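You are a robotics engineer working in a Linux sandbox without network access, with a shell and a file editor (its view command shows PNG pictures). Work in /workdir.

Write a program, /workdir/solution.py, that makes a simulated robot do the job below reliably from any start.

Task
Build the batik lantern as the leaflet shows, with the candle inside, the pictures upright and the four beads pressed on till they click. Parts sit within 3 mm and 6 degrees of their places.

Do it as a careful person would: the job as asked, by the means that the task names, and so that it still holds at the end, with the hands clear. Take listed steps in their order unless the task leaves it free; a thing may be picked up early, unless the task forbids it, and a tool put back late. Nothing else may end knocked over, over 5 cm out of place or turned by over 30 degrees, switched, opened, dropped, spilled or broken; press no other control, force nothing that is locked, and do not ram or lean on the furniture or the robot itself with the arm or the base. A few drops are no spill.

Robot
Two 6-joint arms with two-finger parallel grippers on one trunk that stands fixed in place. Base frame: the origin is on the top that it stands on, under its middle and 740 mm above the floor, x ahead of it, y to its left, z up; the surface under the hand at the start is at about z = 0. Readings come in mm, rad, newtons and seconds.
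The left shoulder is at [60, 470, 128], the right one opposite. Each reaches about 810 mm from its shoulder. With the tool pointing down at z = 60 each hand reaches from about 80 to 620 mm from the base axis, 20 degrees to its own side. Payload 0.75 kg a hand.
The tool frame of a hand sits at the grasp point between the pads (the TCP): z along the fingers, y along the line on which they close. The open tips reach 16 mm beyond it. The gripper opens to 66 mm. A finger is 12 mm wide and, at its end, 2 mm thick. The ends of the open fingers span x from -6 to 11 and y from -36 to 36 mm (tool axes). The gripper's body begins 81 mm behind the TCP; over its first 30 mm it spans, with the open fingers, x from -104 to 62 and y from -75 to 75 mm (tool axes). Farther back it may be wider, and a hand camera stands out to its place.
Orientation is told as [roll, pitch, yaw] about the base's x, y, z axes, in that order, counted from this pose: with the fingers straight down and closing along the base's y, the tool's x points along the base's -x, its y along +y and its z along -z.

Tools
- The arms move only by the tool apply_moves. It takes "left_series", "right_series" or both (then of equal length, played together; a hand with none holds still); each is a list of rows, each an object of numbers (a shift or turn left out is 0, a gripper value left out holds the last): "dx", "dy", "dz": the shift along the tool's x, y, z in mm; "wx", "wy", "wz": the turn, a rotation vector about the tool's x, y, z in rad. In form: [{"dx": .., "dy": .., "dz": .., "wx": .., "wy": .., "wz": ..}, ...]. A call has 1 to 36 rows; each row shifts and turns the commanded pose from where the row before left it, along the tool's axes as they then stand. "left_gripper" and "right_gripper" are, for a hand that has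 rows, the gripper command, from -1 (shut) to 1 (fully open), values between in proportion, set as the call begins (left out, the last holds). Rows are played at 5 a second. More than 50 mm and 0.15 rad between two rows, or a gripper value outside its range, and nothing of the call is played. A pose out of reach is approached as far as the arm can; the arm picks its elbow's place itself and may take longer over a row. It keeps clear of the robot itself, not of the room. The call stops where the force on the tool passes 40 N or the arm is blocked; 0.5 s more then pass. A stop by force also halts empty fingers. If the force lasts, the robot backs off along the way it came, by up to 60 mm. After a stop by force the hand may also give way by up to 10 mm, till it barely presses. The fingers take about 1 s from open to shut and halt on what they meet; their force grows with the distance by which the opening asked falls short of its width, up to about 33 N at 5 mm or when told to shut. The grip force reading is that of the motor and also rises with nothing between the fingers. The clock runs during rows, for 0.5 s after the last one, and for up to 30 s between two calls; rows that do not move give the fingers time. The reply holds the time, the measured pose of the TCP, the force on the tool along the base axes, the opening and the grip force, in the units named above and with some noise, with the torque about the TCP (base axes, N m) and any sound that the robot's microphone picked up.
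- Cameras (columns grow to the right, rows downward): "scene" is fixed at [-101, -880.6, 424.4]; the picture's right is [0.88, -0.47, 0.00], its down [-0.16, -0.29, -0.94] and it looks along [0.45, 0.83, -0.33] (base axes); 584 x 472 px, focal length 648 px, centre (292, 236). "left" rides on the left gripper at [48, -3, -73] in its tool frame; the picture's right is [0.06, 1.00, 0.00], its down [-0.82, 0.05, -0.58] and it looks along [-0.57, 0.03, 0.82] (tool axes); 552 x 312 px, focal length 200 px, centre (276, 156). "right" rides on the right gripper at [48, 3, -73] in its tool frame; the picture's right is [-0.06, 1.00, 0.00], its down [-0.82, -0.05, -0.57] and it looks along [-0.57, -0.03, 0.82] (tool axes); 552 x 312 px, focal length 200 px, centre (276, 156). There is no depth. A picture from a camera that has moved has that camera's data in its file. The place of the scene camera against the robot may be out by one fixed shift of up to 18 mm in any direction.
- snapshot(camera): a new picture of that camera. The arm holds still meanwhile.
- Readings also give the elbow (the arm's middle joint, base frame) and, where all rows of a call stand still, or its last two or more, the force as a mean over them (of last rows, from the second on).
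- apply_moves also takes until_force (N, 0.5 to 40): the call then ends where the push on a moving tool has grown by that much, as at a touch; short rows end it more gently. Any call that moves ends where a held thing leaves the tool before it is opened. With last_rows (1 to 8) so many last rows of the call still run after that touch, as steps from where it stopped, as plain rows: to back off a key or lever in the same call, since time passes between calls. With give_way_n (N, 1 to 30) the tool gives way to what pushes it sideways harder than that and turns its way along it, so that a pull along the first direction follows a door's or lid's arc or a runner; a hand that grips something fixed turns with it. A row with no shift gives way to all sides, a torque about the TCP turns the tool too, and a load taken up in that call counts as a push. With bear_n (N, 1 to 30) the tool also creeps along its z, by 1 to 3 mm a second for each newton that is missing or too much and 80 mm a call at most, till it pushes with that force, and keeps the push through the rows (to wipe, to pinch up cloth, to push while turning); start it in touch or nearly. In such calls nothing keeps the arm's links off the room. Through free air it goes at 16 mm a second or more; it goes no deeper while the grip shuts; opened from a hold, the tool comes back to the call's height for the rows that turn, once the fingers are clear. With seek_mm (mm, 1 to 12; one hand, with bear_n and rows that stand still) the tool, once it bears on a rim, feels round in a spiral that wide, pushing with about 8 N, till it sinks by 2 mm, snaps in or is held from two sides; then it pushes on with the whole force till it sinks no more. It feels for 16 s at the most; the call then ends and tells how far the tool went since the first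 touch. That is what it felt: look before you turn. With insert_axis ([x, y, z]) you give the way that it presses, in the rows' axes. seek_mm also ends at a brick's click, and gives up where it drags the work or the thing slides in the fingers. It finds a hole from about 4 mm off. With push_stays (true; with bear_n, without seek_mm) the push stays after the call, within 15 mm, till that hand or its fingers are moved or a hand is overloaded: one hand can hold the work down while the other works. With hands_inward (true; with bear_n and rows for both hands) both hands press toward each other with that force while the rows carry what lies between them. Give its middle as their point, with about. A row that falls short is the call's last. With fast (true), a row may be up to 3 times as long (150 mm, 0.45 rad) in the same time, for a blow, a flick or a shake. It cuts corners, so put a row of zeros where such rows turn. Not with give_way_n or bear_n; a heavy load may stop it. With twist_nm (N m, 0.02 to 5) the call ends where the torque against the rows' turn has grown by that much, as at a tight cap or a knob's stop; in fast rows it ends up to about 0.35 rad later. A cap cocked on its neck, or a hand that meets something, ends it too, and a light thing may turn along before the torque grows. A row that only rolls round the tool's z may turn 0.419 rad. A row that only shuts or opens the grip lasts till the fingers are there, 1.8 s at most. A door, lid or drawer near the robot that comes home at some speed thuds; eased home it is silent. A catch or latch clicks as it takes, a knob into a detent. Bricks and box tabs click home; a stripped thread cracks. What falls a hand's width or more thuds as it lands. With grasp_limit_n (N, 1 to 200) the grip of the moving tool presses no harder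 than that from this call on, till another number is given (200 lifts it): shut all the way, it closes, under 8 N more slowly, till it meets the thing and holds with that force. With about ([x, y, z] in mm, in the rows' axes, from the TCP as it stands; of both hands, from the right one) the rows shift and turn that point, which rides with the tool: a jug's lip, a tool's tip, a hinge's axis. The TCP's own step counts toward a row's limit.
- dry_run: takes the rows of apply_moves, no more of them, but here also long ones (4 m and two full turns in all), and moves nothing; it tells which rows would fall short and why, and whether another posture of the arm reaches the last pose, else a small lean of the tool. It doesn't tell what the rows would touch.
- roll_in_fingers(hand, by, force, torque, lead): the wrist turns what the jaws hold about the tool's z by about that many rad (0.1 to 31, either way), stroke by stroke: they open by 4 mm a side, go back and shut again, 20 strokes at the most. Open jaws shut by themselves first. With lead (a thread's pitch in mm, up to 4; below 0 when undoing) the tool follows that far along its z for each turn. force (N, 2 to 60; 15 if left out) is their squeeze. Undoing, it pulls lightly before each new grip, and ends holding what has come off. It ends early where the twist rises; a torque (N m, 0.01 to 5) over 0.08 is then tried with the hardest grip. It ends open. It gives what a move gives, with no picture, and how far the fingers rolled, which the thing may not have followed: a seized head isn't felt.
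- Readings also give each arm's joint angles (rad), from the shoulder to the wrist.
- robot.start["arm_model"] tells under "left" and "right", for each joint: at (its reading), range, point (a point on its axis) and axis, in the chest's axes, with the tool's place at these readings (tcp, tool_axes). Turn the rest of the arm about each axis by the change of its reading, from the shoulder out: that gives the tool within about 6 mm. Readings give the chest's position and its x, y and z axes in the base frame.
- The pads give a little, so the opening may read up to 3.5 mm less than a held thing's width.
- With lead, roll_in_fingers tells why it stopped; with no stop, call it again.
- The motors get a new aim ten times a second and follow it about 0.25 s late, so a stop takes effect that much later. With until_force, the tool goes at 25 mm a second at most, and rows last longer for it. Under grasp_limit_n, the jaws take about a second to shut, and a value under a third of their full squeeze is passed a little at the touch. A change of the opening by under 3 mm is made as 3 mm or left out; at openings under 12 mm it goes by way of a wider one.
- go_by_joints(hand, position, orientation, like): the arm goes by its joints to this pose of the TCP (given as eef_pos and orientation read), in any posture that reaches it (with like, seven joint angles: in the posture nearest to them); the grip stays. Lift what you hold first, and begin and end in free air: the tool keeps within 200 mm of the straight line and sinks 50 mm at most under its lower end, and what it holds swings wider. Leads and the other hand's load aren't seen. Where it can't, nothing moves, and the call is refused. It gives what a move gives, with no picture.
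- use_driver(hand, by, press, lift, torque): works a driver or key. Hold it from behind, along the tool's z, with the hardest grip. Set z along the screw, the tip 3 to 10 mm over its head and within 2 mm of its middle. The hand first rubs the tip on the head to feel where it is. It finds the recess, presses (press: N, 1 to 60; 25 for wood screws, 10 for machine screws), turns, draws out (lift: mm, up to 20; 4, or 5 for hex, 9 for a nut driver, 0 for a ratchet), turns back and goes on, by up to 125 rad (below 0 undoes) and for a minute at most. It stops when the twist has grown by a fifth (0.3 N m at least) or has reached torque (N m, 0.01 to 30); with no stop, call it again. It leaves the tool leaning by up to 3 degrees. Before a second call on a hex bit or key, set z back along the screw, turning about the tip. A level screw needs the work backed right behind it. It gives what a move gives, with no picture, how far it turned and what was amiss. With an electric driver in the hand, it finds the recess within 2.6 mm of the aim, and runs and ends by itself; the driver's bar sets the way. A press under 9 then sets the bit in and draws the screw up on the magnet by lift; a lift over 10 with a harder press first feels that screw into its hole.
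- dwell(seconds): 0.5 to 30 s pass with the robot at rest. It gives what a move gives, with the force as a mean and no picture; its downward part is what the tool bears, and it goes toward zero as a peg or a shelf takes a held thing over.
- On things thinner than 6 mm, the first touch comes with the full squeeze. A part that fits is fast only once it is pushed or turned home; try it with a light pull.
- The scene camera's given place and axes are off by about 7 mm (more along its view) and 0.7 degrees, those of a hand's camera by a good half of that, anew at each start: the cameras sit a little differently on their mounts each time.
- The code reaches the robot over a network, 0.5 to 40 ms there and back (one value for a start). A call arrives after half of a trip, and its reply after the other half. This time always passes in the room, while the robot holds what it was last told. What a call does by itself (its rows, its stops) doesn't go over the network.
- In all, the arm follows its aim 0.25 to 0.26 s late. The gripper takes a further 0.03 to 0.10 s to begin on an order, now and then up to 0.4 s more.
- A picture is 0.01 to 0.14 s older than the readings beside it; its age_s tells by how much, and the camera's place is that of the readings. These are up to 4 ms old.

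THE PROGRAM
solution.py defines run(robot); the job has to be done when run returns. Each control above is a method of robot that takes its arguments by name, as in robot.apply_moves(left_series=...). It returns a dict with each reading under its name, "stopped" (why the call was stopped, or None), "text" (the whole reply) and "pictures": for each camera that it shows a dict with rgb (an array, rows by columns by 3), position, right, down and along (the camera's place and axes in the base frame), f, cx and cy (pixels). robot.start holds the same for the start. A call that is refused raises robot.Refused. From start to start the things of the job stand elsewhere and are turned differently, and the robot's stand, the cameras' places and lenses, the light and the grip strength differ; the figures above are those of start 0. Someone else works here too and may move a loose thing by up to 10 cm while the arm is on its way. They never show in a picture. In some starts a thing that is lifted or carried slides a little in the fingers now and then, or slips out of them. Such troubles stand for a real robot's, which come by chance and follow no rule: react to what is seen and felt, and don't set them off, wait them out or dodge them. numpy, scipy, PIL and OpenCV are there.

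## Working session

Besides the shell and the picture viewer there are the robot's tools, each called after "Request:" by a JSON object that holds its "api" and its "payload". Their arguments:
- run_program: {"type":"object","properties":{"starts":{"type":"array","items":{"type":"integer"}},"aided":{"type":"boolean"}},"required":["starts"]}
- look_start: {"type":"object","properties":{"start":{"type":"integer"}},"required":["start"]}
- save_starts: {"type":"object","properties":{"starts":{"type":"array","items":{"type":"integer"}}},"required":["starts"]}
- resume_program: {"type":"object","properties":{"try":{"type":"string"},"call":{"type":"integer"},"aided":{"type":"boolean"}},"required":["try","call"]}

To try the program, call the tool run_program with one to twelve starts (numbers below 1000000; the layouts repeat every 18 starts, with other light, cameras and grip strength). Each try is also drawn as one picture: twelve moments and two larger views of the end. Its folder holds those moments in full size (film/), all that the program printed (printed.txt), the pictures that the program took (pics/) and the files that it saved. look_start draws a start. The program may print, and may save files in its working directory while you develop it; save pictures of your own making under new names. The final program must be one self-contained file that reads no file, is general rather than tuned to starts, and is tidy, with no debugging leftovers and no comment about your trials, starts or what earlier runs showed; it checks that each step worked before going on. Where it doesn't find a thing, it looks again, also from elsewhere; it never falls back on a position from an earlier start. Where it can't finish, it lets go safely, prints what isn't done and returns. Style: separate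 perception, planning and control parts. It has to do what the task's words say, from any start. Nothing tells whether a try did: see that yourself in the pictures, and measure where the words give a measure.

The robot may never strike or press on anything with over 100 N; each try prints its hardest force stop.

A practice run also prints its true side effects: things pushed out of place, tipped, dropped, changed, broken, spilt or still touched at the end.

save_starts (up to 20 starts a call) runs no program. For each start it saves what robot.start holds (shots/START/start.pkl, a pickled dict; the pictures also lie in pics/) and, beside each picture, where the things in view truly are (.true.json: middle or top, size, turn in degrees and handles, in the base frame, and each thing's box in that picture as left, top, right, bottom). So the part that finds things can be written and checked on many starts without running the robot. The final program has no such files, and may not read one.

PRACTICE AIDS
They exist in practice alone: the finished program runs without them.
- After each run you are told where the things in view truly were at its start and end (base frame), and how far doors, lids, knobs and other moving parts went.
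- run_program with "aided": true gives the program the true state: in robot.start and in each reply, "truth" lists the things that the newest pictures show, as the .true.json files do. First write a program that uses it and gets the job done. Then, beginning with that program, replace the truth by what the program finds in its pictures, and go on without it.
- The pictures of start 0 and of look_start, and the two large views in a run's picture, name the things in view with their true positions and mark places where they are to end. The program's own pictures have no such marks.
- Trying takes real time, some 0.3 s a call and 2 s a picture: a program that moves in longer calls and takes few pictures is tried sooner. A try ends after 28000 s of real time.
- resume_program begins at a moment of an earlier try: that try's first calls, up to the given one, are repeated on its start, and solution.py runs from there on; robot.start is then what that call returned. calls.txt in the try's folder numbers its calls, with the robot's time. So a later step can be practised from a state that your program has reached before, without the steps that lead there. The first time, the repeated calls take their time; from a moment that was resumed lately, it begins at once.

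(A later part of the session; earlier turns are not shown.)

```bash
cd /workdir && cat src/a_geometry.py src/b_shapes.py src/c_parts.py src/d_fit.py
```

```text
import contextlib
import dataclasses
import functools
import itertools

import cv2
import numpy as np
from scipy.optimize import linear_sum_assignment
from scipy.spatial import ConvexHull
from scipy.spatial.transform import Rotation


class Trouble(Exception):
    """A step did not work."""


class Lost(Trouble):
    """A thing is not where it was."""


# ======================================================================================
# Geometry: poses are 4 x 4 matrices, lengths are in mm and angles in rad.
# ======================================================================================

DEG = np.pi / 180
UP = np.array([0.0, 0.0, 1.0])
TOOL_DOWN = np.diag([-1.0, 1.0, -1.0, 1.0])


def shift(x=0.0, y=0.0, z=0.0):
    pose = np.eye(4)
    pose[:3, 3] = x, y, z
    return pose


def turn(x=0.0, y=0.0, z=0.0):
    """The pose that turns by the rotation vector (x, y, z)."""
    pose = np.eye(4)
    pose[:3, :3] = cv2.Rodrigues(np.array([x, y, z], float))[0]
    return pose


def from_vector(v):
    return shift(*v[:3]) @ turn(*v[3:])


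def to_vector(pose):
    return np.r_[pose[:3, 3], Rotation.from_matrix(pose[:3, :3]).as_rotvec()]


def inverse(pose):
    result = np.eye(4)
    result[:3, :3] = pose[:3, :3].T
    result[:3, 3] = -pose[:3, :3].T @ pose[:3, 3]
    return result


def apply(pose, points):
    return np.asarray(points, float) @ pose[:3, :3].T + pose[:3, 3]


def from_axes(axes, origin):
    pose = shift(*origin)
    pose[:3, :3] = Rotation.from_matrix(np.array(axes, float).T).as_matrix()
    return pose


def flat(x, y, yaw=0.0, z=0.0):
    return shift(x, y, z) @ turn(z=yaw)


def yaw_of(pose):
    return np.arctan2(pose[1, 0] - pose[0, 1], pose[0, 0] + pose[1, 1])


def tilt_of(pose):
    return np.arccos(np.clip(pose[2, 2], -1, 1))


def wrap(angle, period=2 * np.pi):
    return (angle + period / 2) % period - period / 2


def unit(v):
    v = np.asarray(v, float)
    return v / np.maximum(np.linalg.norm(v, axis=-1, keepdims=True), 1e-12)


def heading(angle):
    return np.array([np.cos(angle), np.sin(angle), 0.0])


def gap(a, b):
    """Distance and angle between two poses."""
    v = to_vector(inverse(a) @ b)
    return np.linalg.norm(v[:3]), np.linalg.norm(v[3:])


def blend(a, b, share):
    return a @ from_vector(share * to_vector(inverse(a) @ b))

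# ======================================================================================
# Perception, part 1: what the parts look like
# ======================================================================================

ANY, TABLE, ORANGE, BURNT, WOOD, END_GRAIN, PLY, RED, YELLOW, CREAM, PINK, BLUE, BLACK, PAPER = range(14)


def rectangle(length, width, radius=0.0, centre=(0.0, 0.0)):
    """Counter-clockwise outline, its corners rounded by radius."""
    points = []
    for k, (i, j) in enumerate([(1, 1), (-1, 1), (-1, -1), (1, -1)]):
        for angle in (k + np.linspace(0, 1, 5 if radius else 1)) * np.pi / 2:
            points.append([i * (length / 2 - radius) + radius * np.cos(angle),
                           j * (width / 2 - radius) + radius * np.sin(angle)])
    return np.array(points) + centre


def circle(radius, centre=(0.0, 0.0), count=24):
    angles = np.arange(count) * 2 * np.pi / count
    return radius * np.c_[np.cos(angles), np.sin(angles)] + centre


def ring(outline, z):
    return np.c_[outline, np.full(len(outline), float(z))]


class Shape:
    """Edges with the face to their left and right, and convex blocks that hide things."""

    def __init__(self):
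        self.rows = []
        self.blocks = []
        self.boxes = np.zeros((0, 2, 3))
        self.glossy_below = -np.inf

    def edge(self, a, b, left, right, left_stuff, right_stuff):
        sharp = left @ right < np.cos(40 * DEG) or left_stuff != right_stuff
        self.rows.append(np.r_[a, b, left, right, left_stuff, right_stuff, sharp])

    def loft(self, rings, side, top=None, bottom=None):
        """Walls through rings that rise; a cap given as None leaves out that rim."""
        rings = np.array(rings)
        after = np.roll(rings, -1, axis=1)
        normals = unit(np.cross(after[1:] - rings[:-1], rings[1:] - after[:-1]))
        sides = np.broadcast_to(side, rings.shape[1])
        for k, stuff in enumerate(sides):
            for i, band in enumerate(normals):
                if np.cross(band[k - 1], band[k]) @ (rings[i + 1, k] - rings[i, k]) > 0:
                    self.edge(rings[i, k], rings[i + 1, k], band[k - 1], band[k], sides[k - 1], stuff)
                if i:
                    self.edge(rings[i, k], after[i, k], band[k], normals[i - 1, k], stuff, stuff)
            if top is not None:
                self.edge(rings[-1, k], after[-1, k], UP, normals[-1, k], top, stuff)
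            if bottom is not None:
                self.edge(rings[0, k], after[0, k], normals[0, k], -UP, stuff, bottom)

    def hole(self, outline, z, top):
        points = ring(outline[::-1], z)
        for a, b in zip(points, np.roll(points, -1, axis=0)):
            self.edge(a, b, UP, unit(np.cross(b - a, UP)), top, ANY)

    def block(self, *rings):
        points = np.vstack(rings)
        self.blocks.append(np.unique(ConvexHull(points).equations.round(5), axis=0))
        self.boxes = np.concatenate([self.boxes, [[points.min(0), points.max(0)]]])

    def slab(self, outline, height, side, top):
        rings = ring(outline, 0), ring(outline, height)
        self.loft(rings, side, top, BURNT)
        self.block(*rings)

    def lathe(self, profile, side, top=None, bottom=None, count=20):
        rings = [ring(circle(radius, count=count), z) for radius, z in profile]
        self.loft(rings, side, top, bottom)
        self.block(*rings)

    def edges(self):
        return np.array(self.rows).reshape(-1, 15)

    @property
    def top(self):
        return self.boxes[:, 1, 2].max()

    def radius(self):
        """Of a ball round the origin that holds all blocks."""
        return np.linalg.norm(np.abs(self.boxes).max((0, 1)))


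# Each part's origin is the middle of its underside.
CORNERS = 42.0 * np.array([(-1, -1), (1, -1), (1, 1), (-1, 1)])
BASE_TOP = 18.0
FLOOR = 6.0
POST_SHOULDER = 116.5
POST_LENGTH = 132.5
PANE_WIDTH = 73.0
PANE_HEIGHT = 104.0
ROOF_PLATE = 6.0
POST_PLACES = [flat(x, 0, z=FLOOR) for x in (-82.5, -27.5, 27.5, 82.5)]
PANE_PLACES = [flat(x, y, z=FLOOR) for x in (-50, 50) for y in (-27, 27)]
SOCKETS = [turn(z=k * np.pi / 2) @ shift(-42, -42, FLOOR) for k in range(4)]
SLOTS = [turn(z=k * np.pi / 2) @ shift(0, -42, BASE_TOP) for k in range(4)]
PAD = np.array([3.8, 0.0, 12.0])
FINGERTIP = np.array([3.8, 0.0, 16.0])


def base_shape():
    shape = Shape()
    shape.slab(rectangle(124, 124, 8), BASE_TOP, BURNT, ORANGE)
    for outline in [circle(19.5, count=32)] + [rectangle(20.5, 20.5, centre=c) for c in CORNERS]:
        shape.hole(outline, BASE_TOP, ORANGE)
    return shape


def roof_shape():
    shape = Shape()
    shape.slab(rectangle(120, 120, 8), ROOF_PLATE, BURNT, ORANGE)
    for corner in CORNERS:
        shape.hole(circle(4.6, corner, 12), ROOF_PLATE, ORANGE)
    eaves = ring(rectangle(56, 56), 8)
    for a, b in zip(eaves, np.roll(eaves, -1, axis=0)):
        outward = unit(np.cross(b - a, UP))
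        shape.edge(a, b, unit(outward + 1.3 * UP), outward, RED, ANY)
    shape.block(eaves, ring(rectangle(16, 16), 24))
    shape.lathe([(8.5, 24), (9.9, 29), (10.1, 38.7), (7, 44)], ANY, YELLOW)
    return shape


def post_shape():
    """A post's grooves open toward its x and its y."""
    shape = Shape()
    half, slit, root = 10, 2.35, 5.1
    outline = np.array([(half, -half), (half, -slit), (root, -slit), (root, slit), (half, slit), (half, half),
                        (slit, half), (slit, root), (-slit, root), (-slit, half), (-half, half), (-half, -half)])
    sides = [WOOD, ANY, ANY, ANY, WOOD, WOOD, ANY, ANY, ANY, WOOD, WOOD, WOOD]
    shape.loft([ring(outline, 12), ring(outline, POST_SHOULDER)], sides, END_GRAIN)
    shape.loft([ring(rectangle(20, 20), 0), ring(rectangle(20, 20), 12)], WOOD, bottom=WOOD)
    shape.block(ring(outline, 0), ring(outline, POST_SHOULDER))
    shape.lathe([(4, POST_SHOULDER), (4, POST_LENGTH - 2.5), (2.5, POST_LENGTH)], ANY, END_GRAIN, count=12)
    return shape


def pane_shape(cloth):
    shape = Shape()
    outline = rectangle(PANE_WIDTH, 4)
    rings = ring(outline, 0), ring(outline, PANE_HEIGHT)
    shape.loft(rings, [WOOD, BURNT, WOOD, BURNT], BURNT, BURNT)
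    shape.block(*rings)
    for side in (1, -1):
        window = np.array([(-side * x, 2 * side, z + PANE_HEIGHT / 2) for x, z in rectangle(55, 86)])
        facing = np.array([0.0, side, 0.0])
        for a, b in zip(window, np.roll(window, -1, axis=0)):
            shape.edge(a, b, facing, facing, cloth, WOOD)
    return shape


def rack_shape(length, width, height):
    shape = Shape()
    shape.slab(rectangle(length, width, 6), height, BURNT, PLY)
    return shape


def candle_shape():
    shape = Shape()
    shape.lathe([(19, 0), (18.25, 29.1)], ANY, CREAM, ANY, 32)
    shape.block(ring(circle(4.5, count=8), 30), ring(circle(4.5, count=8), 40), [(0, 0, 49)])
    return shape


def bead_shape():
    shape = Shape()
    shape.lathe([(8.3, 0), (9.8, 4), (10.05, 11), (8.8, 15), (4.6, 18)], RED, bottom=RED, count=16)
    shape.glossy_below = 5
    return shape


def finger_shape(side):
    """The finger on one side of the shut gripper, in the tool's axes."""
    shape = Shape()
    mirror = np.array([1, side, 1])
    lines = [((16.6, 19.7, -24), (8.8, 1.7, 16)), ((8.8, -0.1, 16), (-1.2, -0.1, 16)),
             ((-1.2, -0.1, 16), (-23, 5.9, -44))]
    for line in lines:
        a, b = (mirror * line)[::side]
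        facing = unit((48, 0, -73) - a)
        shape.edge(a, b, facing, -facing, BLACK, ANY)
    tip = [(x, y, 16) for x in (-1.2, 8.8) for y in (-0.1, 1.7)]
    root = [(x, y, -50) for x in (-25.2, 21.8) for y in (6.5, 31.5)]
    knuckle = [(x, y, z) for x, z in circle(14.5, (17, -55), 12) for y in (6, 33)]
    carriage = [(x, y, -81) for x in (-27, 26) for y in (10, 33)]
    shape.block(mirror * tip, mirror * root)
    shape.block(mirror * knuckle, mirror * carriage)
    return shape


def box_shape(low, high):
    shape = Shape()
    shape.block(list(itertools.product(*zip(low, high))))
    return shape


def foot_shape(*tiers):
    """A round foot, with the radius and height of each tier, is covered by this and its turn by 45 degrees."""
    shape = Shape()
    for (radius, height), sides in itertools.product(tiers, [(2, 0.8), (0.8, 2)]):
        outline = radius * rectangle(*sides)
        shape.block(ring(outline, 0), ring(outline, height))
    return shape


SHAPES = {
    "base": base_shape(),
    "roof": roof_shape(),
    "post": post_shape(),
    "flower pane": pane_shape(PINK),
    "fish pane": pane_shape(BLUE),
    "post rack": rack_shape(210, 52, 16),
    "pane rack": rack_shape(200, 90, 24),
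    "candle": candle_shape(),
    "bead": bead_shape(),
}
FINGERS = {side: finger_shape(side) for side in (1, -1)}
ARM_FOOT = foot_shape((102, 20), (62, 175))
POLE_FOOT = foot_shape((52, 45), (42, 105))
POLE = box_shape((-40, -32, 0), (40, 32, 900))
POLE_POSE = shift(z=70) @ turn(y=-27 * DEG)

# ======================================================================================
# Perception, part 2: pictures, and the fit of shapes to them
# ======================================================================================

# Mean and spread of log(R/G), log(B/G) and log(G), each taken against the green of the table.
COLOURS = {
    TABLE: ((0.0, 0.0, -0.1), (0.04, 0.04, 0.35)),
    ORANGE: ((0.58, -0.15, -0.45), (0.07, 0.14, 0.3)),
    BURNT: ((0.36, -0.04, -1.4), (0.12, 0.14, 0.45)),
    WOOD: ((0.27, -0.12, -0.5), (0.055, 0.09, 0.35)),
    END_GRAIN: ((0.26, 0.02, -0.05), (0.045, 0.07, 0.28)),
    PLY: ((0.24, 0.08, 0.0), (0.045, 0.06, 0.3)),
    RED: ((1.15, 0.26, -1.1), (0.2, 0.09, 0.5)),
    YELLOW: ((0.38, -0.85, -0.2), (0.08, 0.25, 0.5)),
    CREAM: ((0.17, 0.08, 0.0), (0.045, 0.08, 0.45)),
    PINK: ((1.05, 0.62, -1.2), (0.15, 0.12, 0.4)),
    BLUE: ((-0.33, 0.82, -1.0), (0.15, 0.15, 0.4)),
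    BLACK: ((0.1, 0.1, -1.7), (0.11, 0.16, 0.45)),
    PAPER: ((0.14, 0.22, -0.05), (0.04, 0.05, 0.3)),
}
COLOUR_MEAN = np.array([(0, 0, 0)] + [COLOURS[k][0] for k in sorted(COLOURS)], np.float32)
COLOUR_SPREAD = np.array([(1e3, 1e3, 1e3)] + [COLOURS[k][1] for k in sorted(COLOURS)], np.float32)
TABLE_GREEN = (143.0, 160.0, 121.0)
SAMPLE_STEP = 2.5
GRAZING = 0.07
MIRROR_RANGE = 170.0    # from nearer, a glossy foot shows what it mirrors instead of its own colour
EDGE_NOISE = 0.5
SWELLING = 0.4
SHADOW = 0.6
CAMERA_GAMMA = 2.2
EDGE_BLUR = 1.2


class Body:
    """A rigid thing; its pose is local to the parent that carries it, if it has one."""

    def __init__(self, name, shape=None, local=None, parent=None):
        self.name, self.shape, self.parent = name, shape, parent
        self.local = np.eye(4) if local is None else local

    @property
    def pose(self):
        return self.local if self.parent is None else self.parent.pose @ self.local

    @pose.setter
    def pose(self, pose):
        self.local = pose if self.parent is None else inverse(self.parent.pose) @ pose

    @property
    def place(self):
        return self.pose[:3, 3]

    def attach(self, parent):
        pose = self.pose
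        self.parent = parent
        self.pose = pose

    def chain(self):
        return [self] + (self.parent.chain() if self.parent else [])


def table_colour(rgb):
    """The colour of the table, as the commonest greenish one, or None if none shows."""
    pixels = rgb[::2, ::2].reshape(-1, 3) + 2.0
    red, blue = np.log(pixels[:, 0] / pixels[:, 1]), np.log(pixels[:, 2] / pixels[:, 1])
    green = (red < -0.02) & (red > -0.3) & (blue < -0.15) & (blue > -0.45) & (pixels[:, 1] > 70)
    return np.median(pixels[green], axis=0) if green.sum() > 300 else None


class View:
    """One picture, with the body that stands for its camera."""

    def __init__(self, picture, camera, fingers=()):
        self.camera, self.fingers = camera, fingers
        self.focal = picture["f"]
        self.centre = np.array([picture["cx"], picture["cy"]]) - 0.5
        self.size = np.array(picture["rgb"].shape[1::-1])
        green = table_colour(picture["rgb"])
        green = TABLE_GREEN if green is None else green
        self.image = ((picture["rgb"] + 2.0) / green).astype(np.float32)
        self.colour = self.features(cv2.GaussianBlur(self.image, (0, 0), 0.6))
        self.likenesses = {}

    @staticmethod
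    def features(image):
        log = np.log(np.maximum(image, 0.01))
        return np.stack([log[..., 0] - log[..., 1], log[..., 2] - log[..., 1], log[..., 1]], axis=-1)

    def likeness(self, stuff):
        """For each pixel, from 0 to 1, how well it matches a material."""
        if stuff not in self.likenesses:
            distance = (((self.colour - COLOUR_MEAN[stuff]) / COLOUR_SPREAD[stuff]) ** 2).sum(-1)
            self.likenesses[stuff] = 1 / (1 + (distance / 8) ** 3)
        return self.likenesses[stuff]

    def clear(self):
        """For each pixel, 1 where neither the fingers nor another black part of the robot is in the way."""
        columns, rows = np.meshgrid(*[np.arange(0, size, 4) + 1.5 for size in self.size])
        rays = np.c_[(np.c_[columns.ravel(), rows.ravel()] - self.centre) / self.focal, np.ones(rows.size)]
        covered = hidden(apply(self.camera.pose, 300 * rays), self.camera.place, self.fingers, margin=0.02)
        clear = cv2.resize(1 - covered.reshape(rows.shape).astype(np.float32), tuple(self.size.tolist()))
        return clear * (1 - self.likeness(BLACK) * (self.colour[..., 2] < -0.9))

    def pixels(self, in_camera):
        return self.focal * in_camera[..., :2] / np.maximum(in_camera[..., 2:], 1.0) + self.centre

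    def project(self, points):
        return self.pixels(apply(inverse(self.camera.pose), points))

    def inside(self, pixels, margin=0.0):
        return np.all((pixels >= margin) & (pixels <= self.size - 1 - margin), axis=-1)

    def on_level(self, pixels, height):
        """Where the rays through pixels meet a level plane."""
        pixels = np.asarray(pixels, float)
        rays = np.concatenate([(pixels - self.centre) / self.focal, np.ones(pixels.shape[:-1] + (1,))], -1)
        rays = rays @ self.camera.pose[:3, :3].T
        eye = self.camera.place
        return eye + rays * (height - eye[2]) / np.minimum(rays[..., 2:], -1e-3)


def hidden(points, eye, bodies, owner=None, margin=0.008):
    """Which points have a block between them and the eye; others' blocks grow by an angle."""
    result = np.zeros(len(points), bool)
    for body in bodies:
        to_body = inverse(body.pose)
        start = apply(to_body, eye)
        rays = apply(to_body, points) - start
        ways = unit(rays)
        for planes, (low, high) in zip(body.shape.blocks, body.shape.boxes):
            middle = (low + high) / 2 - start
            radius = np.linalg.norm(high - low) / 2 + 5
            near = np.flatnonzero(~result & (middle @ middle - (ways @ middle) ** 2 < radius ** 2))
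            if not len(near):
                continue
            grow = -0.3 if body is owner else margin * np.linalg.norm(middle)
            height = planes[:, :3] @ start + planes[:, 3] - grow
            slope = rays[near] @ planes[:, :3].T
            crossing = -height / np.where(np.abs(slope) < 1e-9, 1e-9, slope)
            enter = np.where(slope < 0, crossing, 0).max(1)
            leave = np.where(slope >= 0, crossing, 1).min(1)
            result[near] = enter < np.minimum(leave, 1)
    return result


def edge_samples(view, body, obstacles):
    """Visible points on a body's edges: local place, pixel, normal, material on each side, and the way outward."""
    edges = body.shape.edges
    to_camera = inverse(view.camera.pose) @ body.pose
    eye = inverse(to_camera)[:3, 3]
    sight = unit(eye - (edges[:, 0:3] + edges[:, 3:6]) / 2)
    facing = np.c_[(sight * edges[:, 6:9]).sum(1), (sight * edges[:, 9:12]).sum(1)]
    front = facing > 0
    shown = np.where(edges[:, 14] > 0, facing.max(1) > GRAZING, front[:, 0] != front[:, 1])
    if np.linalg.norm(eye) < MIRROR_RANGE:
        shown &= np.maximum(edges[:, 2], edges[:, 5]) > body.shape.glossy_below
    a, b = apply(to_camera, edges[:, 0:3]), apply(to_camera, edges[:, 3:6])
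    shown &= (a[:, 2] > 10) & (b[:, 2] > 10)
    edges, a, b = edges[shown], a[shown], b[shown]
    facing = facing[shown]
    stuff = np.where(facing > GRAZING, edges[:, 12:14], ANY).astype(int)
    outward = np.sign(facing[:, 0] - facing[:, 1]) * (facing.min(1) <= GRAZING)
    line = view.pixels(b) - view.pixels(a)
    length = np.minimum(np.linalg.norm(line, axis=1), 800)
    counts = np.diff(np.round(np.cumsum(np.r_[0, length]) / SAMPLE_STEP)).astype(int)
    index = np.repeat(np.arange(len(edges)), counts)
    share = (np.arange(len(index)) - np.repeat(np.cumsum(counts) - counts, counts) + 0.5) / counts[index]
    share = share * a[index, 2] / (share * a[index, 2] + (1 - share) * b[index, 2])
    points = edges[index, 0:3] + share[:, None] * (edges[index, 3:6] - edges[index, 0:3])
    pixels = view.pixels(apply(to_camera, points))
    keep = view.inside(pixels, 3)
    keep[keep] = ~hidden(apply(body.pose, points[keep]), view.camera.place, obstacles, body)
    normals = unit(line[index][:, ::-1] * (-1, 1))
    return points[keep], pixels[keep], normals[keep], stuff[index][keep], outward[index][keep]


def colour_misfit(colours, stuff):
    """How unlike their materials the two sides of edges look; a shadow may lie over both."""
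    errors, scale = colours - COLOUR_MEAN[stuff], COLOUR_SPREAD[stuff] ** -2
    darkness = np.minimum((errors * scale)[..., 2].sum(0), 0)
    return (errors ** 2 * scale).sum((0, -1)) - darkness ** 2 / (scale[..., 2].sum(0) + SHADOW ** -2)


def find_edges(view, pixels, normals, stuff, reach):
    """Offset along each normal to the step in colour that fits best, and trust in it."""
    side = 4
    steps = np.arange(-int(2 * reach) - side, int(2 * reach) + side + 1) / 2
    along = normals[:, ::-1] * (1, -1)
    grid = (pixels[:, None] + steps[:, None] * normals[:, None]).astype(np.float32)
    profile = sum(cv2.remap(view.image, grid + np.float32(k * along[:, None]), None, cv2.INTER_CUBIC,
                            borderMode=cv2.BORDER_REPLICATE) for k in (-1.0, 0.0, 1.0)) / 3
    colour = view.features(profile)
    change = profile[:, 2:] - profile[:, :-2]
    change = (change[:, 2:] + 2 * change[:, 1:-1] + change[:, :-2]) / 4
    grey = change.mean(-1)
    strength = np.sqrt(grey ** 2 + 3 * ((change - grey[..., None]) ** 2).sum(-1))
    before, middle, after = strength[:, 1:-3], strength[:, 2:-2], strength[:, 3:-1]
    misfit = colour_misfit(np.stack([colour[:, :-2 * side], colour[:, 2 * side:]]), stuff.T[..., None])
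    trust = (middle >= before) * (middle > after) * np.clip(middle / 0.05 - 0.4, 0, 1) / (1 + (misfit / 14) ** 3)
    offsets = steps[side:-side]
    best = np.argmax(trust * np.sqrt(np.minimum(middle, 0.25)) * np.exp(-(offsets / reach) ** 2), axis=1)
    rows = np.arange(len(best))
    light = np.maximum(profile, 0) ** CAMERA_GAMMA
    window = light[rows[:, None], best[:, None] + np.arange(2 * side + 1)]
    step = window[:, -2:].mean(1) - window[:, :2].mean(1)
    step = step.mean(-1, keepdims=True) + 3 * (step - step.mean(-1, keepdims=True))
    slope = np.maximum((np.diff(window, axis=1) * step[:, None]).sum(-1), 0) + 1e-9
    places = np.arange(2 * side) / 2 - (side - 0.5) / 2
    middle = np.zeros(len(best))
    for _ in range(4):
        weights = slope * np.exp(-0.5 * ((places - middle[:, None]) / EDGE_BLUR) ** 2)
        middle = (weights * places).sum(1) / weights.sum(1)
    return offsets[best] + middle, trust[rows, best]


class Match:
    """Points on a body's edges and the lines in one view on which they were found."""

    def __init__(self, view, body, obstacles, reach):
        self.view, self.body = view, body
        self.points, pixels, self.normals, stuff, self.outward = edge_samples(view, body, obstacles)
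        offsets, self.trust = np.zeros((2, 0))
        if len(pixels):
            offsets, self.trust = find_edges(view, pixels, self.normals, stuff, reach)
        self.found = (pixels * self.normals).sum(1) + offsets

    def errors(self):
        return self.found - (self.view.project(apply(self.body.pose, self.points)) * self.normals).sum(1)

    def slopes(self, moving):
        """How the projected points shift along their normals as each moving body shifts and turns."""
        world = apply(self.body.pose, self.points)
        camera = self.view.camera.pose
        seen = apply(inverse(camera), world)
        pull = np.c_[self.normals, -(self.normals * seen[:, :2]).sum(1) / seen[:, 2]]
        pull = pull * self.view.focal / seen[:, 2:] @ camera[:3, :3].T
        result = np.zeros((len(world), 6 * len(moving)))
        for k, body in enumerate(moving):
            sign = (body in self.body.chain()) - (body in self.view.camera.chain())
            if sign:
                local = pull @ body.pose[:3, :3]
                result[:, 6 * k:6 * k + 6] = sign * np.c_[local, np.cross(apply(inverse(body.pose), world), local)]
        return result

    def equations(self, moving, width):
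        """Information and pull of this match, with points far beyond width counting little.

        The whole outline may show a little swollen or shrunk, which tells nothing of the pose.
        """
        errors, slopes = self.errors(), np.c_[self.slopes(moving), self.outward]
        weighted = slopes.T * self.trust / (1 + (errors / width) ** 2) / width ** 2
        information, pull = weighted @ slopes, weighted @ errors
        share = information[:-1, -1] / (information[-1, -1] + SWELLING ** -2)
        return information[:-1, :-1] - np.outer(share, information[-1, :-1]), pull[:-1] - share * pull[-1]

    def support(self):
        return float((self.trust * (np.abs(self.errors()) < 0.9)).sum())


def spread(side, height=None, tilt=0.0, yaw=0.0):
    """How far a pose may be off, in mm and degrees, along its own axes."""
    return np.array([side, side, side if height is None else height, tilt * DEG, tilt * DEG, yaw * DEG])


class Fit:
    """Moves the free bodies, each within its spread, till the bodies' edges lie on those in the views."""

    def __init__(self, views, bodies, free, obstacles, reaches=(6, 4, 2.5, 2), priors=None):
        self.moving = list(free)
        self.priors = [(priors or {}).get(body, body.local) for body in self.moving]
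        self.stiffness = np.concatenate([np.maximum(free[b], 1e-6) for b in self.moving]) ** -2.0
        for reach in reaches:
            self.matches = [Match(view, body, [*obstacles, *view.fingers], reach) for view in views for body in bodies]
            for width in (reach / 2, reach / 3, reach / 4):
                self.step(max(width, EDGE_NOISE))

    def step(self, width):
        drift = np.concatenate([to_vector(inverse(p) @ b.local) for p, b in zip(self.priors, self.moving)])
        self.information = np.diag(self.stiffness)
        pull = -self.stiffness * drift
        for match in self.matches:
            information, more = match.equations(self.moving, width)
            self.information, pull = self.information + information, pull + more
        for body, change in zip(self.moving, np.linalg.solve(self.information, pull).reshape(-1, 6)):
            body.local = body.local @ from_vector(change)

    def of(self, body, view=None):
        """The matches of a body and of what it carries."""
        return [m for m in self.matches if body in m.body.chain() and view in (None, m.view)]

    def evidence(self, body, view=None):
        parts = [match.equations([body], EDGE_NOISE) for match in self.of(body, view)]
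        return sum(part[0] for part in parts), sum(part[1] for part in parts)

    def count(self, body, view=None):
        return sum(len(match.points) for match in self.of(body, view))

    def support(self, body, view=None):
        return sum(match.support() for match in self.of(body, view))

    def quality(self, body, view=None):
        """The share of a body's visible edges that was found where it should be."""
        return self.support(body, view) / (self.count(body, view) + 5)


class HandView(View):
    """A picture from a hand's camera, with the hand and its fingers as they then stood."""

    def __init__(self, picture, linkage, joints, hand, mount, opening):
        self.linkage, self.joints, self.hand = linkage, joints, hand
        fingers = [Body("finger", shape, shift(y=side * opening / 2), self.hand) for side, shape in FINGERS.items()]
        super().__init__(picture, Body("camera", local=mount, parent=self.hand), fingers)

    def reckon(self):
        self.hand.local = self.linkage.true_pose(self.joints)
```

```bash
cd /workdir && cat src/e_search.py src/f_linkage.py src/g_bench.py
```

```text
# ======================================================================================
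# Perception, part 3: the search for things on the table, by their colours seen from above
# ======================================================================================

CELL = 3.0
MAP_X, MAP_Y = np.arange(-75, 720, CELL), np.arange(-660, 660, CELL)
WOODEN = (PLY, WOOD, END_GRAIN)


def square_frame(length, width, band):
    return [rectangle(length + 2 * band, width + 2 * band), rectangle(length + 8, width + 8)]


# Per kind: the range of turns to try, and layers. A layer gives materials, a height,
# and outlines between which these materials do and do not show.
TEMPLATES = {
    "base": (90, [((ORANGE,), BASE_TOP, [rectangle(116, 116), circle(22)], square_frame(124, 124, 20)),
                  ((ORANGE,), BASE_TOP, [circle(36), circle(22)], [circle(14)])]),
    "roof": (90, [((ORANGE,), ROOF_PLATE, [rectangle(112, 112), rectangle(60, 60)], square_frame(120, 120, 20)),
                  ((RED, YELLOW), 14, [rectangle(40, 40)], square_frame(60, 60, 24))]),
    "post rack": (180, [(WOODEN, 16, [rectangle(204, 46)], square_frame(210, 52, 20)),
                        ((WOOD,), 75, [rectangle(14, 14, centre=p[:2, 3]) for p in POST_PLACES],
                         [rectangle(240, 90), rectangle(200, 40)])]),
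    "pane rack": (180, [(WOODEN + (PINK, BLUE), 24, [rectangle(194, 84)], square_frame(200, 90, 20)),
                        ((PINK, BLUE, YELLOW), 65, [rectangle(52, 9, centre=p[:2, 3]) for p in PANE_PLACES],
                         square_frame(190, 110, 20))]),
    "candle": (0, [((CREAM, YELLOW, ORANGE), 30, [circle(16)], [circle(40), circle(26)])]),
    "bead": (0, [((RED,), 11, [circle(7.5)], [circle(26), circle(17)])]),
    "leaflet": (70, [((PAPER,), 0, [rectangle(30, 400, centre=(18, 0))], [rectangle(30, 400, centre=(-18, 0))]),
                     ((TABLE,), 0, [rectangle(20, 30, centre=(15, y)) for y in (-232, 232)],
                      [rectangle(20, 30, centre=(15, y)) for y in (-190, 190)])]),
}


class Plan:
    """Maps of the table, put together from views."""

    def __init__(self, views):
        self.views, self.maps = views, {}

    def map(self, stuffs, height):
        """For each cell, how much it looks like these materials at that height, and how well it was seen."""
        if (stuffs, height) not in self.maps:
            points = np.stack(np.broadcast_arrays(MAP_X[None], MAP_Y[:, None], height), -1)
            total, weight = 0.0, 0.0
            for view in self.views:
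                seen = apply(inverse(view.camera.pose), points)
                likeness = np.max([view.likeness(stuff) for stuff in stuffs], axis=0)
                layers = cv2.remap(np.dstack([likeness * view.clear, view.clear]),
                                   view.pixels(seen).astype(np.float32), None, cv2.INTER_LINEAR)
                closeness = (seen[..., 2] > 30) * (350 / np.linalg.norm(seen, axis=-1)) ** 3
                total, weight = total + closeness * layers[..., 0], weight + closeness * layers[..., 1]
            self.maps[stuffs, height] = ((total - 0.4 * weight) / (weight + 0.02)).astype(np.float32)
        return self.maps[stuffs, height]

    @staticmethod
    def stencil(outlines, yaw, half):
        image = np.zeros((2 * half + 1,) * 2, np.uint8)
        corners = [apply(turn(z=yaw), ring(outline, 0))[:, :2] / CELL + half for outline in outlines]
        cv2.fillPoly(image, [np.round(16 * c).astype(np.int32) for c in corners], 1, shift=4)
        return image.astype(np.float32) / image.sum()

    def find(self, kind, count=1, least=0.3):
        """The likeliest poses of a kind of thing, the best first."""
        span, layers = TEMPLATES[kind]
        yaws = np.arange(-span / 2, span / 2 + 1, 5) * DEG
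        half = int(max(np.linalg.norm(o, axis=1).max() for layer in layers for o in layer[2] + layer[3]) / CELL) + 1
        best, best_yaw = np.full((2, len(MAP_Y), len(MAP_X)), -1.0)
        for yaw in yaws:
            score = sum(cv2.filter2D(self.map(stuffs, height), -1,
                                     self.stencil(shows, yaw, half) - self.stencil(lacks, yaw, half),
                                     borderType=cv2.BORDER_CONSTANT)
                        for stuffs, height, shows, lacks in layers) / len(layers)
            best_yaw[score > best] = yaw
            best = np.maximum(best, score)
        found = []
        while len(found) < count and best.max() > least:
            row, column = np.unravel_index(best.argmax(), best.shape)
            found.append(flat(MAP_X[column], MAP_Y[row], best_yaw[row, column]))
            cv2.circle(best, (int(column), int(row)), int(0.7 * half), -1, -1)
        return found

# ======================================================================================
# Perception, part 4: where the hands truly are
# ======================================================================================

JOINT_AXES = np.eye(3)[[2, 1, 1, 2, 1, 2]]
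JOINT_LOW = np.array([-3.0, -1.55, 0.16, -2.95, 0.2, -2.95])
JOINT_HIGH = np.array([3.0, 1.38, 2.8, 2.95, 2.12, 2.95])
ERROR_SPREAD = np.r_[np.full(6, 3 * DEG), np.full(6, 1 * DEG), spread(0.8, tilt=0.4, yaw=0.4)]
READING_SPREAD = spread(0.5, tilt=0.15, yaw=0.15)


def adjoint(pose):
    """Carries a small shift and turn from the axes of a pose to those of its parent."""
    result = np.zeros((6, 6))
    result[:3, :3] = result[3:, 3:] = pose[:3, :3]
    result[:3, 3:] = np.cross(pose[:3, 3], pose[:3, :3].T).T
    return result


class Linkage:
    """One arm's joints: waist, upper arm from the vertical, elbow bend, roll, pitch and spin.

    Its errors are the joints' offsets, their sag under the hand's weight, and the hand's seat.
    """

    def __init__(self, start, side):
        model = start["arm_model"][side]
        points = apply(from_axes(start["chest axes"], start["chest position"]), [*model["point"], model["tcp"]])
        upper, fore, hand = np.linalg.norm(points[[3, 5, 7]] - points[[1, 3, 5]], axis=1)
        self.shoulder = points[1]
        self.lengths = np.array([0, upper, fore, 0, 0, hand])
        self.errors = np.zeros(len(ERROR_SPREAD))

    def frames(self, joints):
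        """The pose at each joint, and the tool's."""
        poses = [shift(*self.shoulder)]
        for axis, angle, length in zip(JOINT_AXES, joints, self.lengths):
            poses.append(poses[-1] @ turn(*axis * angle) @ shift(z=length))
        return poses

    def pose(self, joints):
        return self.frames(joints)[-1]

    def joints(self, pose):
        """The joint angles with the elbow up; out of reach, the bend comes out below zero."""
        upper, fore, hand = self.lengths[[1, 2, 5]]
        wrist = pose[:3, 3] - hand * pose[:3, 2] - self.shoulder
        cosine = (wrist @ wrist - upper ** 2 - fore ** 2) / (2 * upper * fore)
        bend = np.arccos(np.clip(cosine, -1, 1))
        waist = np.arctan2(wrist[1], wrist[0])
        lean = np.arctan2(np.hypot(*wrist[:2]), wrist[2]) - np.arctan2(fore * np.sin(bend), upper + fore * cosine)
        rest = (turn(z=waist) @ turn(y=lean + bend)).T[:3, :3] @ pose[:3, :3]
        return np.array([waist, lean, bend - max(cosine - 1, 0), np.arctan2(rest[1, 2], rest[0, 2]),
                         np.arccos(np.clip(rest[2, 2], -1, 1)), np.arctan2(rest[2, 1], -rest[2, 0])])

    def twists(self, joints):
        """How each joint shifts and turns the world's origin, and the hand's weight's lever on it."""
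        frames = self.frames(joints)
        axes = np.array([frame[:3, :3] @ axis for frame, axis in zip(frames, JOINT_AXES)])
        shifts = np.cross([frame[:3, 3] for frame in frames[:6]], axes)
        levers = (shifts + np.cross(axes, apply(frames[-1], (0, 0, -110))))[:, 2] / 500
        return np.c_[shifts, axes].T, levers

    def offsets(self, joints):
        return self.errors[:6] + self.errors[6:12] * self.twists(joints)[1]

    def true_pose(self, joints):
        return self.pose(joints + self.offsets(joints)) @ from_vector(self.errors[12:])

    def readings_for(self, pose):
        """The joint readings at which the hand truly has a pose."""
        joints = self.joints(pose @ inverse(from_vector(self.errors[12:])))
        return joints - self.offsets(joints)

    def slopes(self, joints):
        """How the hand shifts and turns, in its own axes, with each of the errors."""
        twists, levers = self.twists(joints + self.offsets(joints))
        twists = adjoint(inverse(self.true_pose(joints))) @ twists
        return np.c_[twists, twists * levers, np.eye(6)]


class Sighting:
    """A thing that stands on the table, as one picture shows it from the hand."""

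    def __init__(self, view, body, fit):
        self.linkage, self.joints, self.body = view.linkage, view.joints, body
        self.view, self.quality = id(view), fit.quality(body, view)
        information, pull = fit.evidence(body, view)
        self.seen = inverse(view.hand.pose) @ body.pose
        self.offset = np.linalg.solve(information + np.diag(spread(30, tilt=10, yaw=10) ** -2.0), pull)
        carry = adjoint(inverse(self.seen)) * READING_SPREAD
        self.information = np.linalg.solve(3 * np.eye(6) + information @ carry @ carry.T, information)

    def error(self):
        now = inverse(self.linkage.true_pose(self.joints)) @ self.body.pose
        return self.offset - to_vector(inverse(self.seen) @ now)

    def misfit(self):
        error = self.error()
        return float(np.sqrt(max(error @ self.information @ error, 0)))


class Calibration:
    """Finds both arms' errors, and the places of standing things, from many sightings."""

    def __init__(self, linkages):
        self.linkages, self.sightings = linkages, []

    def release(self, body):
        """The body moves on; what was seen of it still tells about the arms."""
        former = Body(body.name, local=body.pose)
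        for sighting in self.sightings:
            if sighting.body is body:
                sighting.body = former

    def solve(self, widths=(4,)):
        size = len(ERROR_SPREAD)
        bodies = list(dict.fromkeys(sighting.body for sighting in self.sightings))
        stiffness = np.r_[np.tile(ERROR_SPREAD, 2), np.tile([30, 30, 0.2], len(bodies))] ** -2.0
        for width in widths:
            information = np.diag(stiffness)
            pull = -stiffness * np.r_[np.concatenate([k.errors for k in self.linkages]), np.zeros(3 * len(bodies))]
            for sighting in self.sightings:
                index = np.r_[size * self.linkages.index(sighting.linkage) + np.arange(size),
                              2 * size + 3 * bodies.index(sighting.body) + np.arange(3)]
                slopes = np.c_[-adjoint(inverse(sighting.seen)) @ sighting.linkage.slopes(sighting.joints),
                               np.eye(6)[:, [0, 1, 5]]]
                error = sighting.error()
                weighted = slopes.T @ sighting.information / (1 + error @ sighting.information @ error / width ** 2)
                information[np.ix_(index, index)] += weighted @ slopes
                pull[index] += weighted @ error
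            change = np.linalg.solve(information, pull)
            for k, linkage in enumerate(self.linkages):
                linkage.errors = linkage.errors + change[size * k:size * (k + 1)]
            for body, step in zip(bodies, change[2 * size:].reshape(-1, 3)):
                body.local = body.local @ flat(*step)

# ======================================================================================
# Perception, part 5: the things on the bench
# ======================================================================================

WIDE = (10, 8, 6, 4, 2.5, 2)
NEAR = (5, 3.5, 2.5, 2)
GOOD_FIT = 0.62
LEAFLET_LEAN = 20 * DEG
ROUND = ("candle", "bead")
HOLDERS = {"base": SOCKETS + SLOTS, "post rack": POST_PLACES, "pane rack": PANE_PLACES}
COUNTS = {"base": 1, "candle": 1, "post": 4, "flower pane": 2, "fish pane": 2, "roof": 1, "bead": 4}


def quarter_turns(pose, count=4):
    return [pose @ turn(z=2 * np.pi * k / count) for k in range(count)]


def distance_to(body, points):
    """How far points are from the boxes round a body's blocks; below zero inside them."""
    local = apply(inverse(body.pose), points)
    distances = []
    for low, high in body.shape.boxes:
        x, y, z = np.maximum(low - local, local - high).T
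        deepest = np.maximum(np.maximum(x, y), z)
        distances.append(np.where(deepest < 0, deepest, np.sqrt(sum(np.maximum(k, 0) ** 2 for k in (x, y, z)))))
    return np.min(distances, axis=0)


class Bench:
    """Knows where everything is."""

    def __init__(self, linkages):
        self.calibration = Calibration(linkages)
        self.things = []
        feet = [(POLE_FOOT, (0, 0))] + [(ARM_FOOT, linkage.shoulder[:2]) for linkage in linkages]
        self.fixtures = [Body("foot", shape, flat(*place, yaw)) for shape, place in feet for yaw in (0, np.pi / 4)]
        self.fixtures.append(Body("pole", POLE, POLE_POSE))

    def add(self, kind, local, parent=None):
        self.things.append(Body(kind, SHAPES[kind], local, parent))
        return self.things[-1]

    def all(self, *kinds):
        return [thing for thing in self.things if thing.name in kinds]

    def one(self, kind):
        if not self.all(kind):
            raise Trouble(f"the {kind} was not found")
        return self.all(kind)[0]

    def family(self, body):
        return [thing for thing in self.things if body in thing.chain()]

    @staticmethod
    def drop(body):
        """The body is taken to stand on the table, under where it was."""
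        body.parent, body.local = None, flat(*body.place[:2], yaw_of(body.pose))

    def sight(self, view, body, leeway, reaches=NEAR):
        """The sighting of a standing thing in one view, or None if it does not show well there."""
        seen = apply(inverse(view.camera.pose), body.place)
        if seen[2] < 30 or not view.inside(view.pixels(seen), -60):
            return None
        before = body.local
        fit = Fit([view], self.family(body), {body: leeway}, self.things, reaches)
        least = 8 if body.name in ROUND else 60
        sighting = Sighting(view, body, fit) if fit.quality(body) > GOOD_FIT and fit.support(body) > least else None
        body.local = before
        return sighting

    def calibrate(self, views, widths=(30, 10, 5, 4)):
        self.calibration.solve(widths)
        for view in views:
            view.reckon()

    def sight_all(self, views, bodies, leeway, reaches=NEAR):
        sightings = [s for s in self.calibration.sightings if s.body not in bodies or s.view not in map(id, views)]
        sightings += filter(None, [self.sight(view, body, leeway, reaches) for view in views for body in bodies])
        self.calibration.sightings = sightings
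        self.calibrate(views)

    def find_plates(self, views):
        """Finds the base and the roof in single views, as the arms' errors are still unknown."""
        for view in views:
            plan = Plan([view])
            for kind in ("base", "roof"):
                for pose in plan.find(kind, least=0.45):
                    known = self.all(kind)
                    body = known[0] if known else self.add(kind, pose)
                    before = body.local
                    body.local = min(quarter_turns(pose), key=lambda p: gap(p, before)[1])
                    sighting = self.sight(view, body, spread(25, 25, 5, 10), WIDE)
                    body.local = before
                    if sighting and sighting.quality > 0.68:
                        self.calibration.sightings.append(sighting)
                    elif not known:
                        self.things.remove(body)
        self.calibrate(views, (100, 30, 10, 5, 4))

    def find_racks(self, views):
        plan = Plan(views)
        for pose in [] if self.all("post rack") else plan.find("post rack"):
            rack = self.add("post rack", pose)
            for place in POST_PLACES:
                self.add("post", place, rack)
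        for pose in [] if self.all("pane rack") else plan.find("pane rack"):
            rack = self.add("pane rack", pose)
            for place in PANE_PLACES:
                self.add("flower pane", place, rack)
            self.tell_panes(views)

    def tell_panes(self, views):
        """The two panes that show most pink and least blue are those with flowers."""
        panes = self.all("flower pane", "fish pane")
        window = np.array([(x, 0, z) for x in np.linspace(-22, 22, 5) for z in np.linspace(30, 85, 5)])
        pinkness = np.zeros(len(panes))
        for view in views:
            contrast = view.likeness(PINK) - view.likeness(BLUE)
            for k, pane in enumerate(panes):
                points = apply(pane.pose, window)
                pixels = view.project(points)
                others = [thing for thing in self.things if thing is not pane] + view.fingers
                shown = view.inside(pixels) & ~hidden(points, view.camera.place, others)
                pinkness[k] += contrast[tuple(pixels[shown].round().astype(int).T[::-1])].sum()
        for rank, k in enumerate(np.argsort(pinkness)):
            panes[k].name = "fish pane" if rank < 2 else "flower pane"
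            panes[k].shape = SHAPES[panes[k].name]

    def tell_grooves(self, views, post, favour=0.0):
        """Turns a post's model to where its grooves show, with some favour for how it stands; tells if it did."""
        scores, poses = [], quarter_turns(post.local)
        for post.local in poses:
            score = 0.0 if scores else favour
            for view in views:
                before = post.local
                fit = Fit([view], [post], {post: spread(1.5, 1, 0.5, 1)}, self.things, (3, 2))
                score += fit.support(post) - 0.6 * fit.count(post)
                post.local = before
            scores.append(score)
        post.local = poses[int(np.argmax(scores))]
        return np.argmax(scores) > 0

    def find_leaflet(self, views):
        self.fixtures = [body for body in self.fixtures if body.name != "leaflet"]
        for pose in Plan(views).find("leaflet"):
            self.fixtures.append(Body("leaflet", box_shape((0, -215, 0), (100, 215, 285)), pose @ turn(y=LEAFLET_LEAN)))

    def find_small(self, views, kind, wanted):
        """Adds things of a small kind till there are as many as wanted."""
        for pose in Plan(views).find(kind, 12, 0.2):
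            others = self.things + self.fixtures
            if len(self.all(kind)) < wanted and min(distance_to(other, pose[:3, 3] + 5 * UP) for other in others) > 6:
                body = self.add(kind, pose)
                sightings = list(filter(None, [self.sight(view, body, spread(4, 1)) for view in views]))
                if len(sightings) >= min(2, len(views)):
                    self.calibration.sightings += sightings
                else:
                    self.things.remove(body)
        self.calibrate(views, (10, 4))

    def shows(self, views, body):
        sightings = list(filter(None, [self.sight(view, body, spread(5, 2, 1, 2), WIDE) for view in views]))
        return sightings if len(sightings) >= 2 else []

    def find_in_holder(self, views, part):
        """A post or a pane that was lost may stand in the socket or slot that was nearest."""
        seats = [(holder, local) for holder in self.all(*HOLDERS)
                 for place in HOLDERS[holder.name] for local in quarter_turns(place)]
        part.parent, part.local = min(seats, key=lambda seat: np.dot(gap(seat[0].pose @ seat[1], part.pose), (1, 50)))
        if not self.shows(views, part):
            self.things.remove(part)

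    def find_again(self, views):
        """Looks for the standing things where they were, then elsewhere; small ones are found anew."""
        standing = [thing for thing in self.things if thing.parent is None]
        for body in [thing for thing in standing if thing.name in TEMPLATES]:
            self.calibration.release(body)
            before, sightings = body.local, self.shows(views, body)
            if not sightings and body.name in ROUND:
                self.things.remove(body)
            elif not sightings:
                for pose in Plan(views).find(body.name, 4, 0.15):
                    equals = quarter_turns(pose, 2 if "rack" in body.name else 4)
                    body.local = min(equals, key=lambda equal: gap(equal, before)[1])
                    sightings = self.shows(views, body)
                    if sightings:
                        break
                else:
                    body.local = before
            self.calibration.sightings += sightings
        self.calibrate(views, (10, 4))
        for part in [thing for thing in standing if thing.name not in TEMPLATES]:
            self.find_in_holder(views, part)
        self.find_small(views, "candle", 1)
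        self.find_small(views, "bead", 4)

    def missing(self):
        return [kind for kind, count in COUNTS.items() if len(self.all(kind)) < count]

    def survey(self, views):
        """Finds what is still missing in views that cover the table."""
        self.find_plates(views)
        self.find_racks(views)
        marks = self.all("base", "roof", "post rack", "pane rack")
        self.sight_all(views, marks, spread(10, 5, 2, 3), WIDE)
        for post in self.all("post"):
            self.tell_grooves(sorted(views, key=lambda v: np.linalg.norm(v.camera.place - post.place))[:6], post)
        self.sight_all(views, marks, spread(3, 2, 1, 1))
        self.find_leaflet(views)
        self.find_small(views, "candle", 1)
        self.find_small(views, "bead", 4)
```

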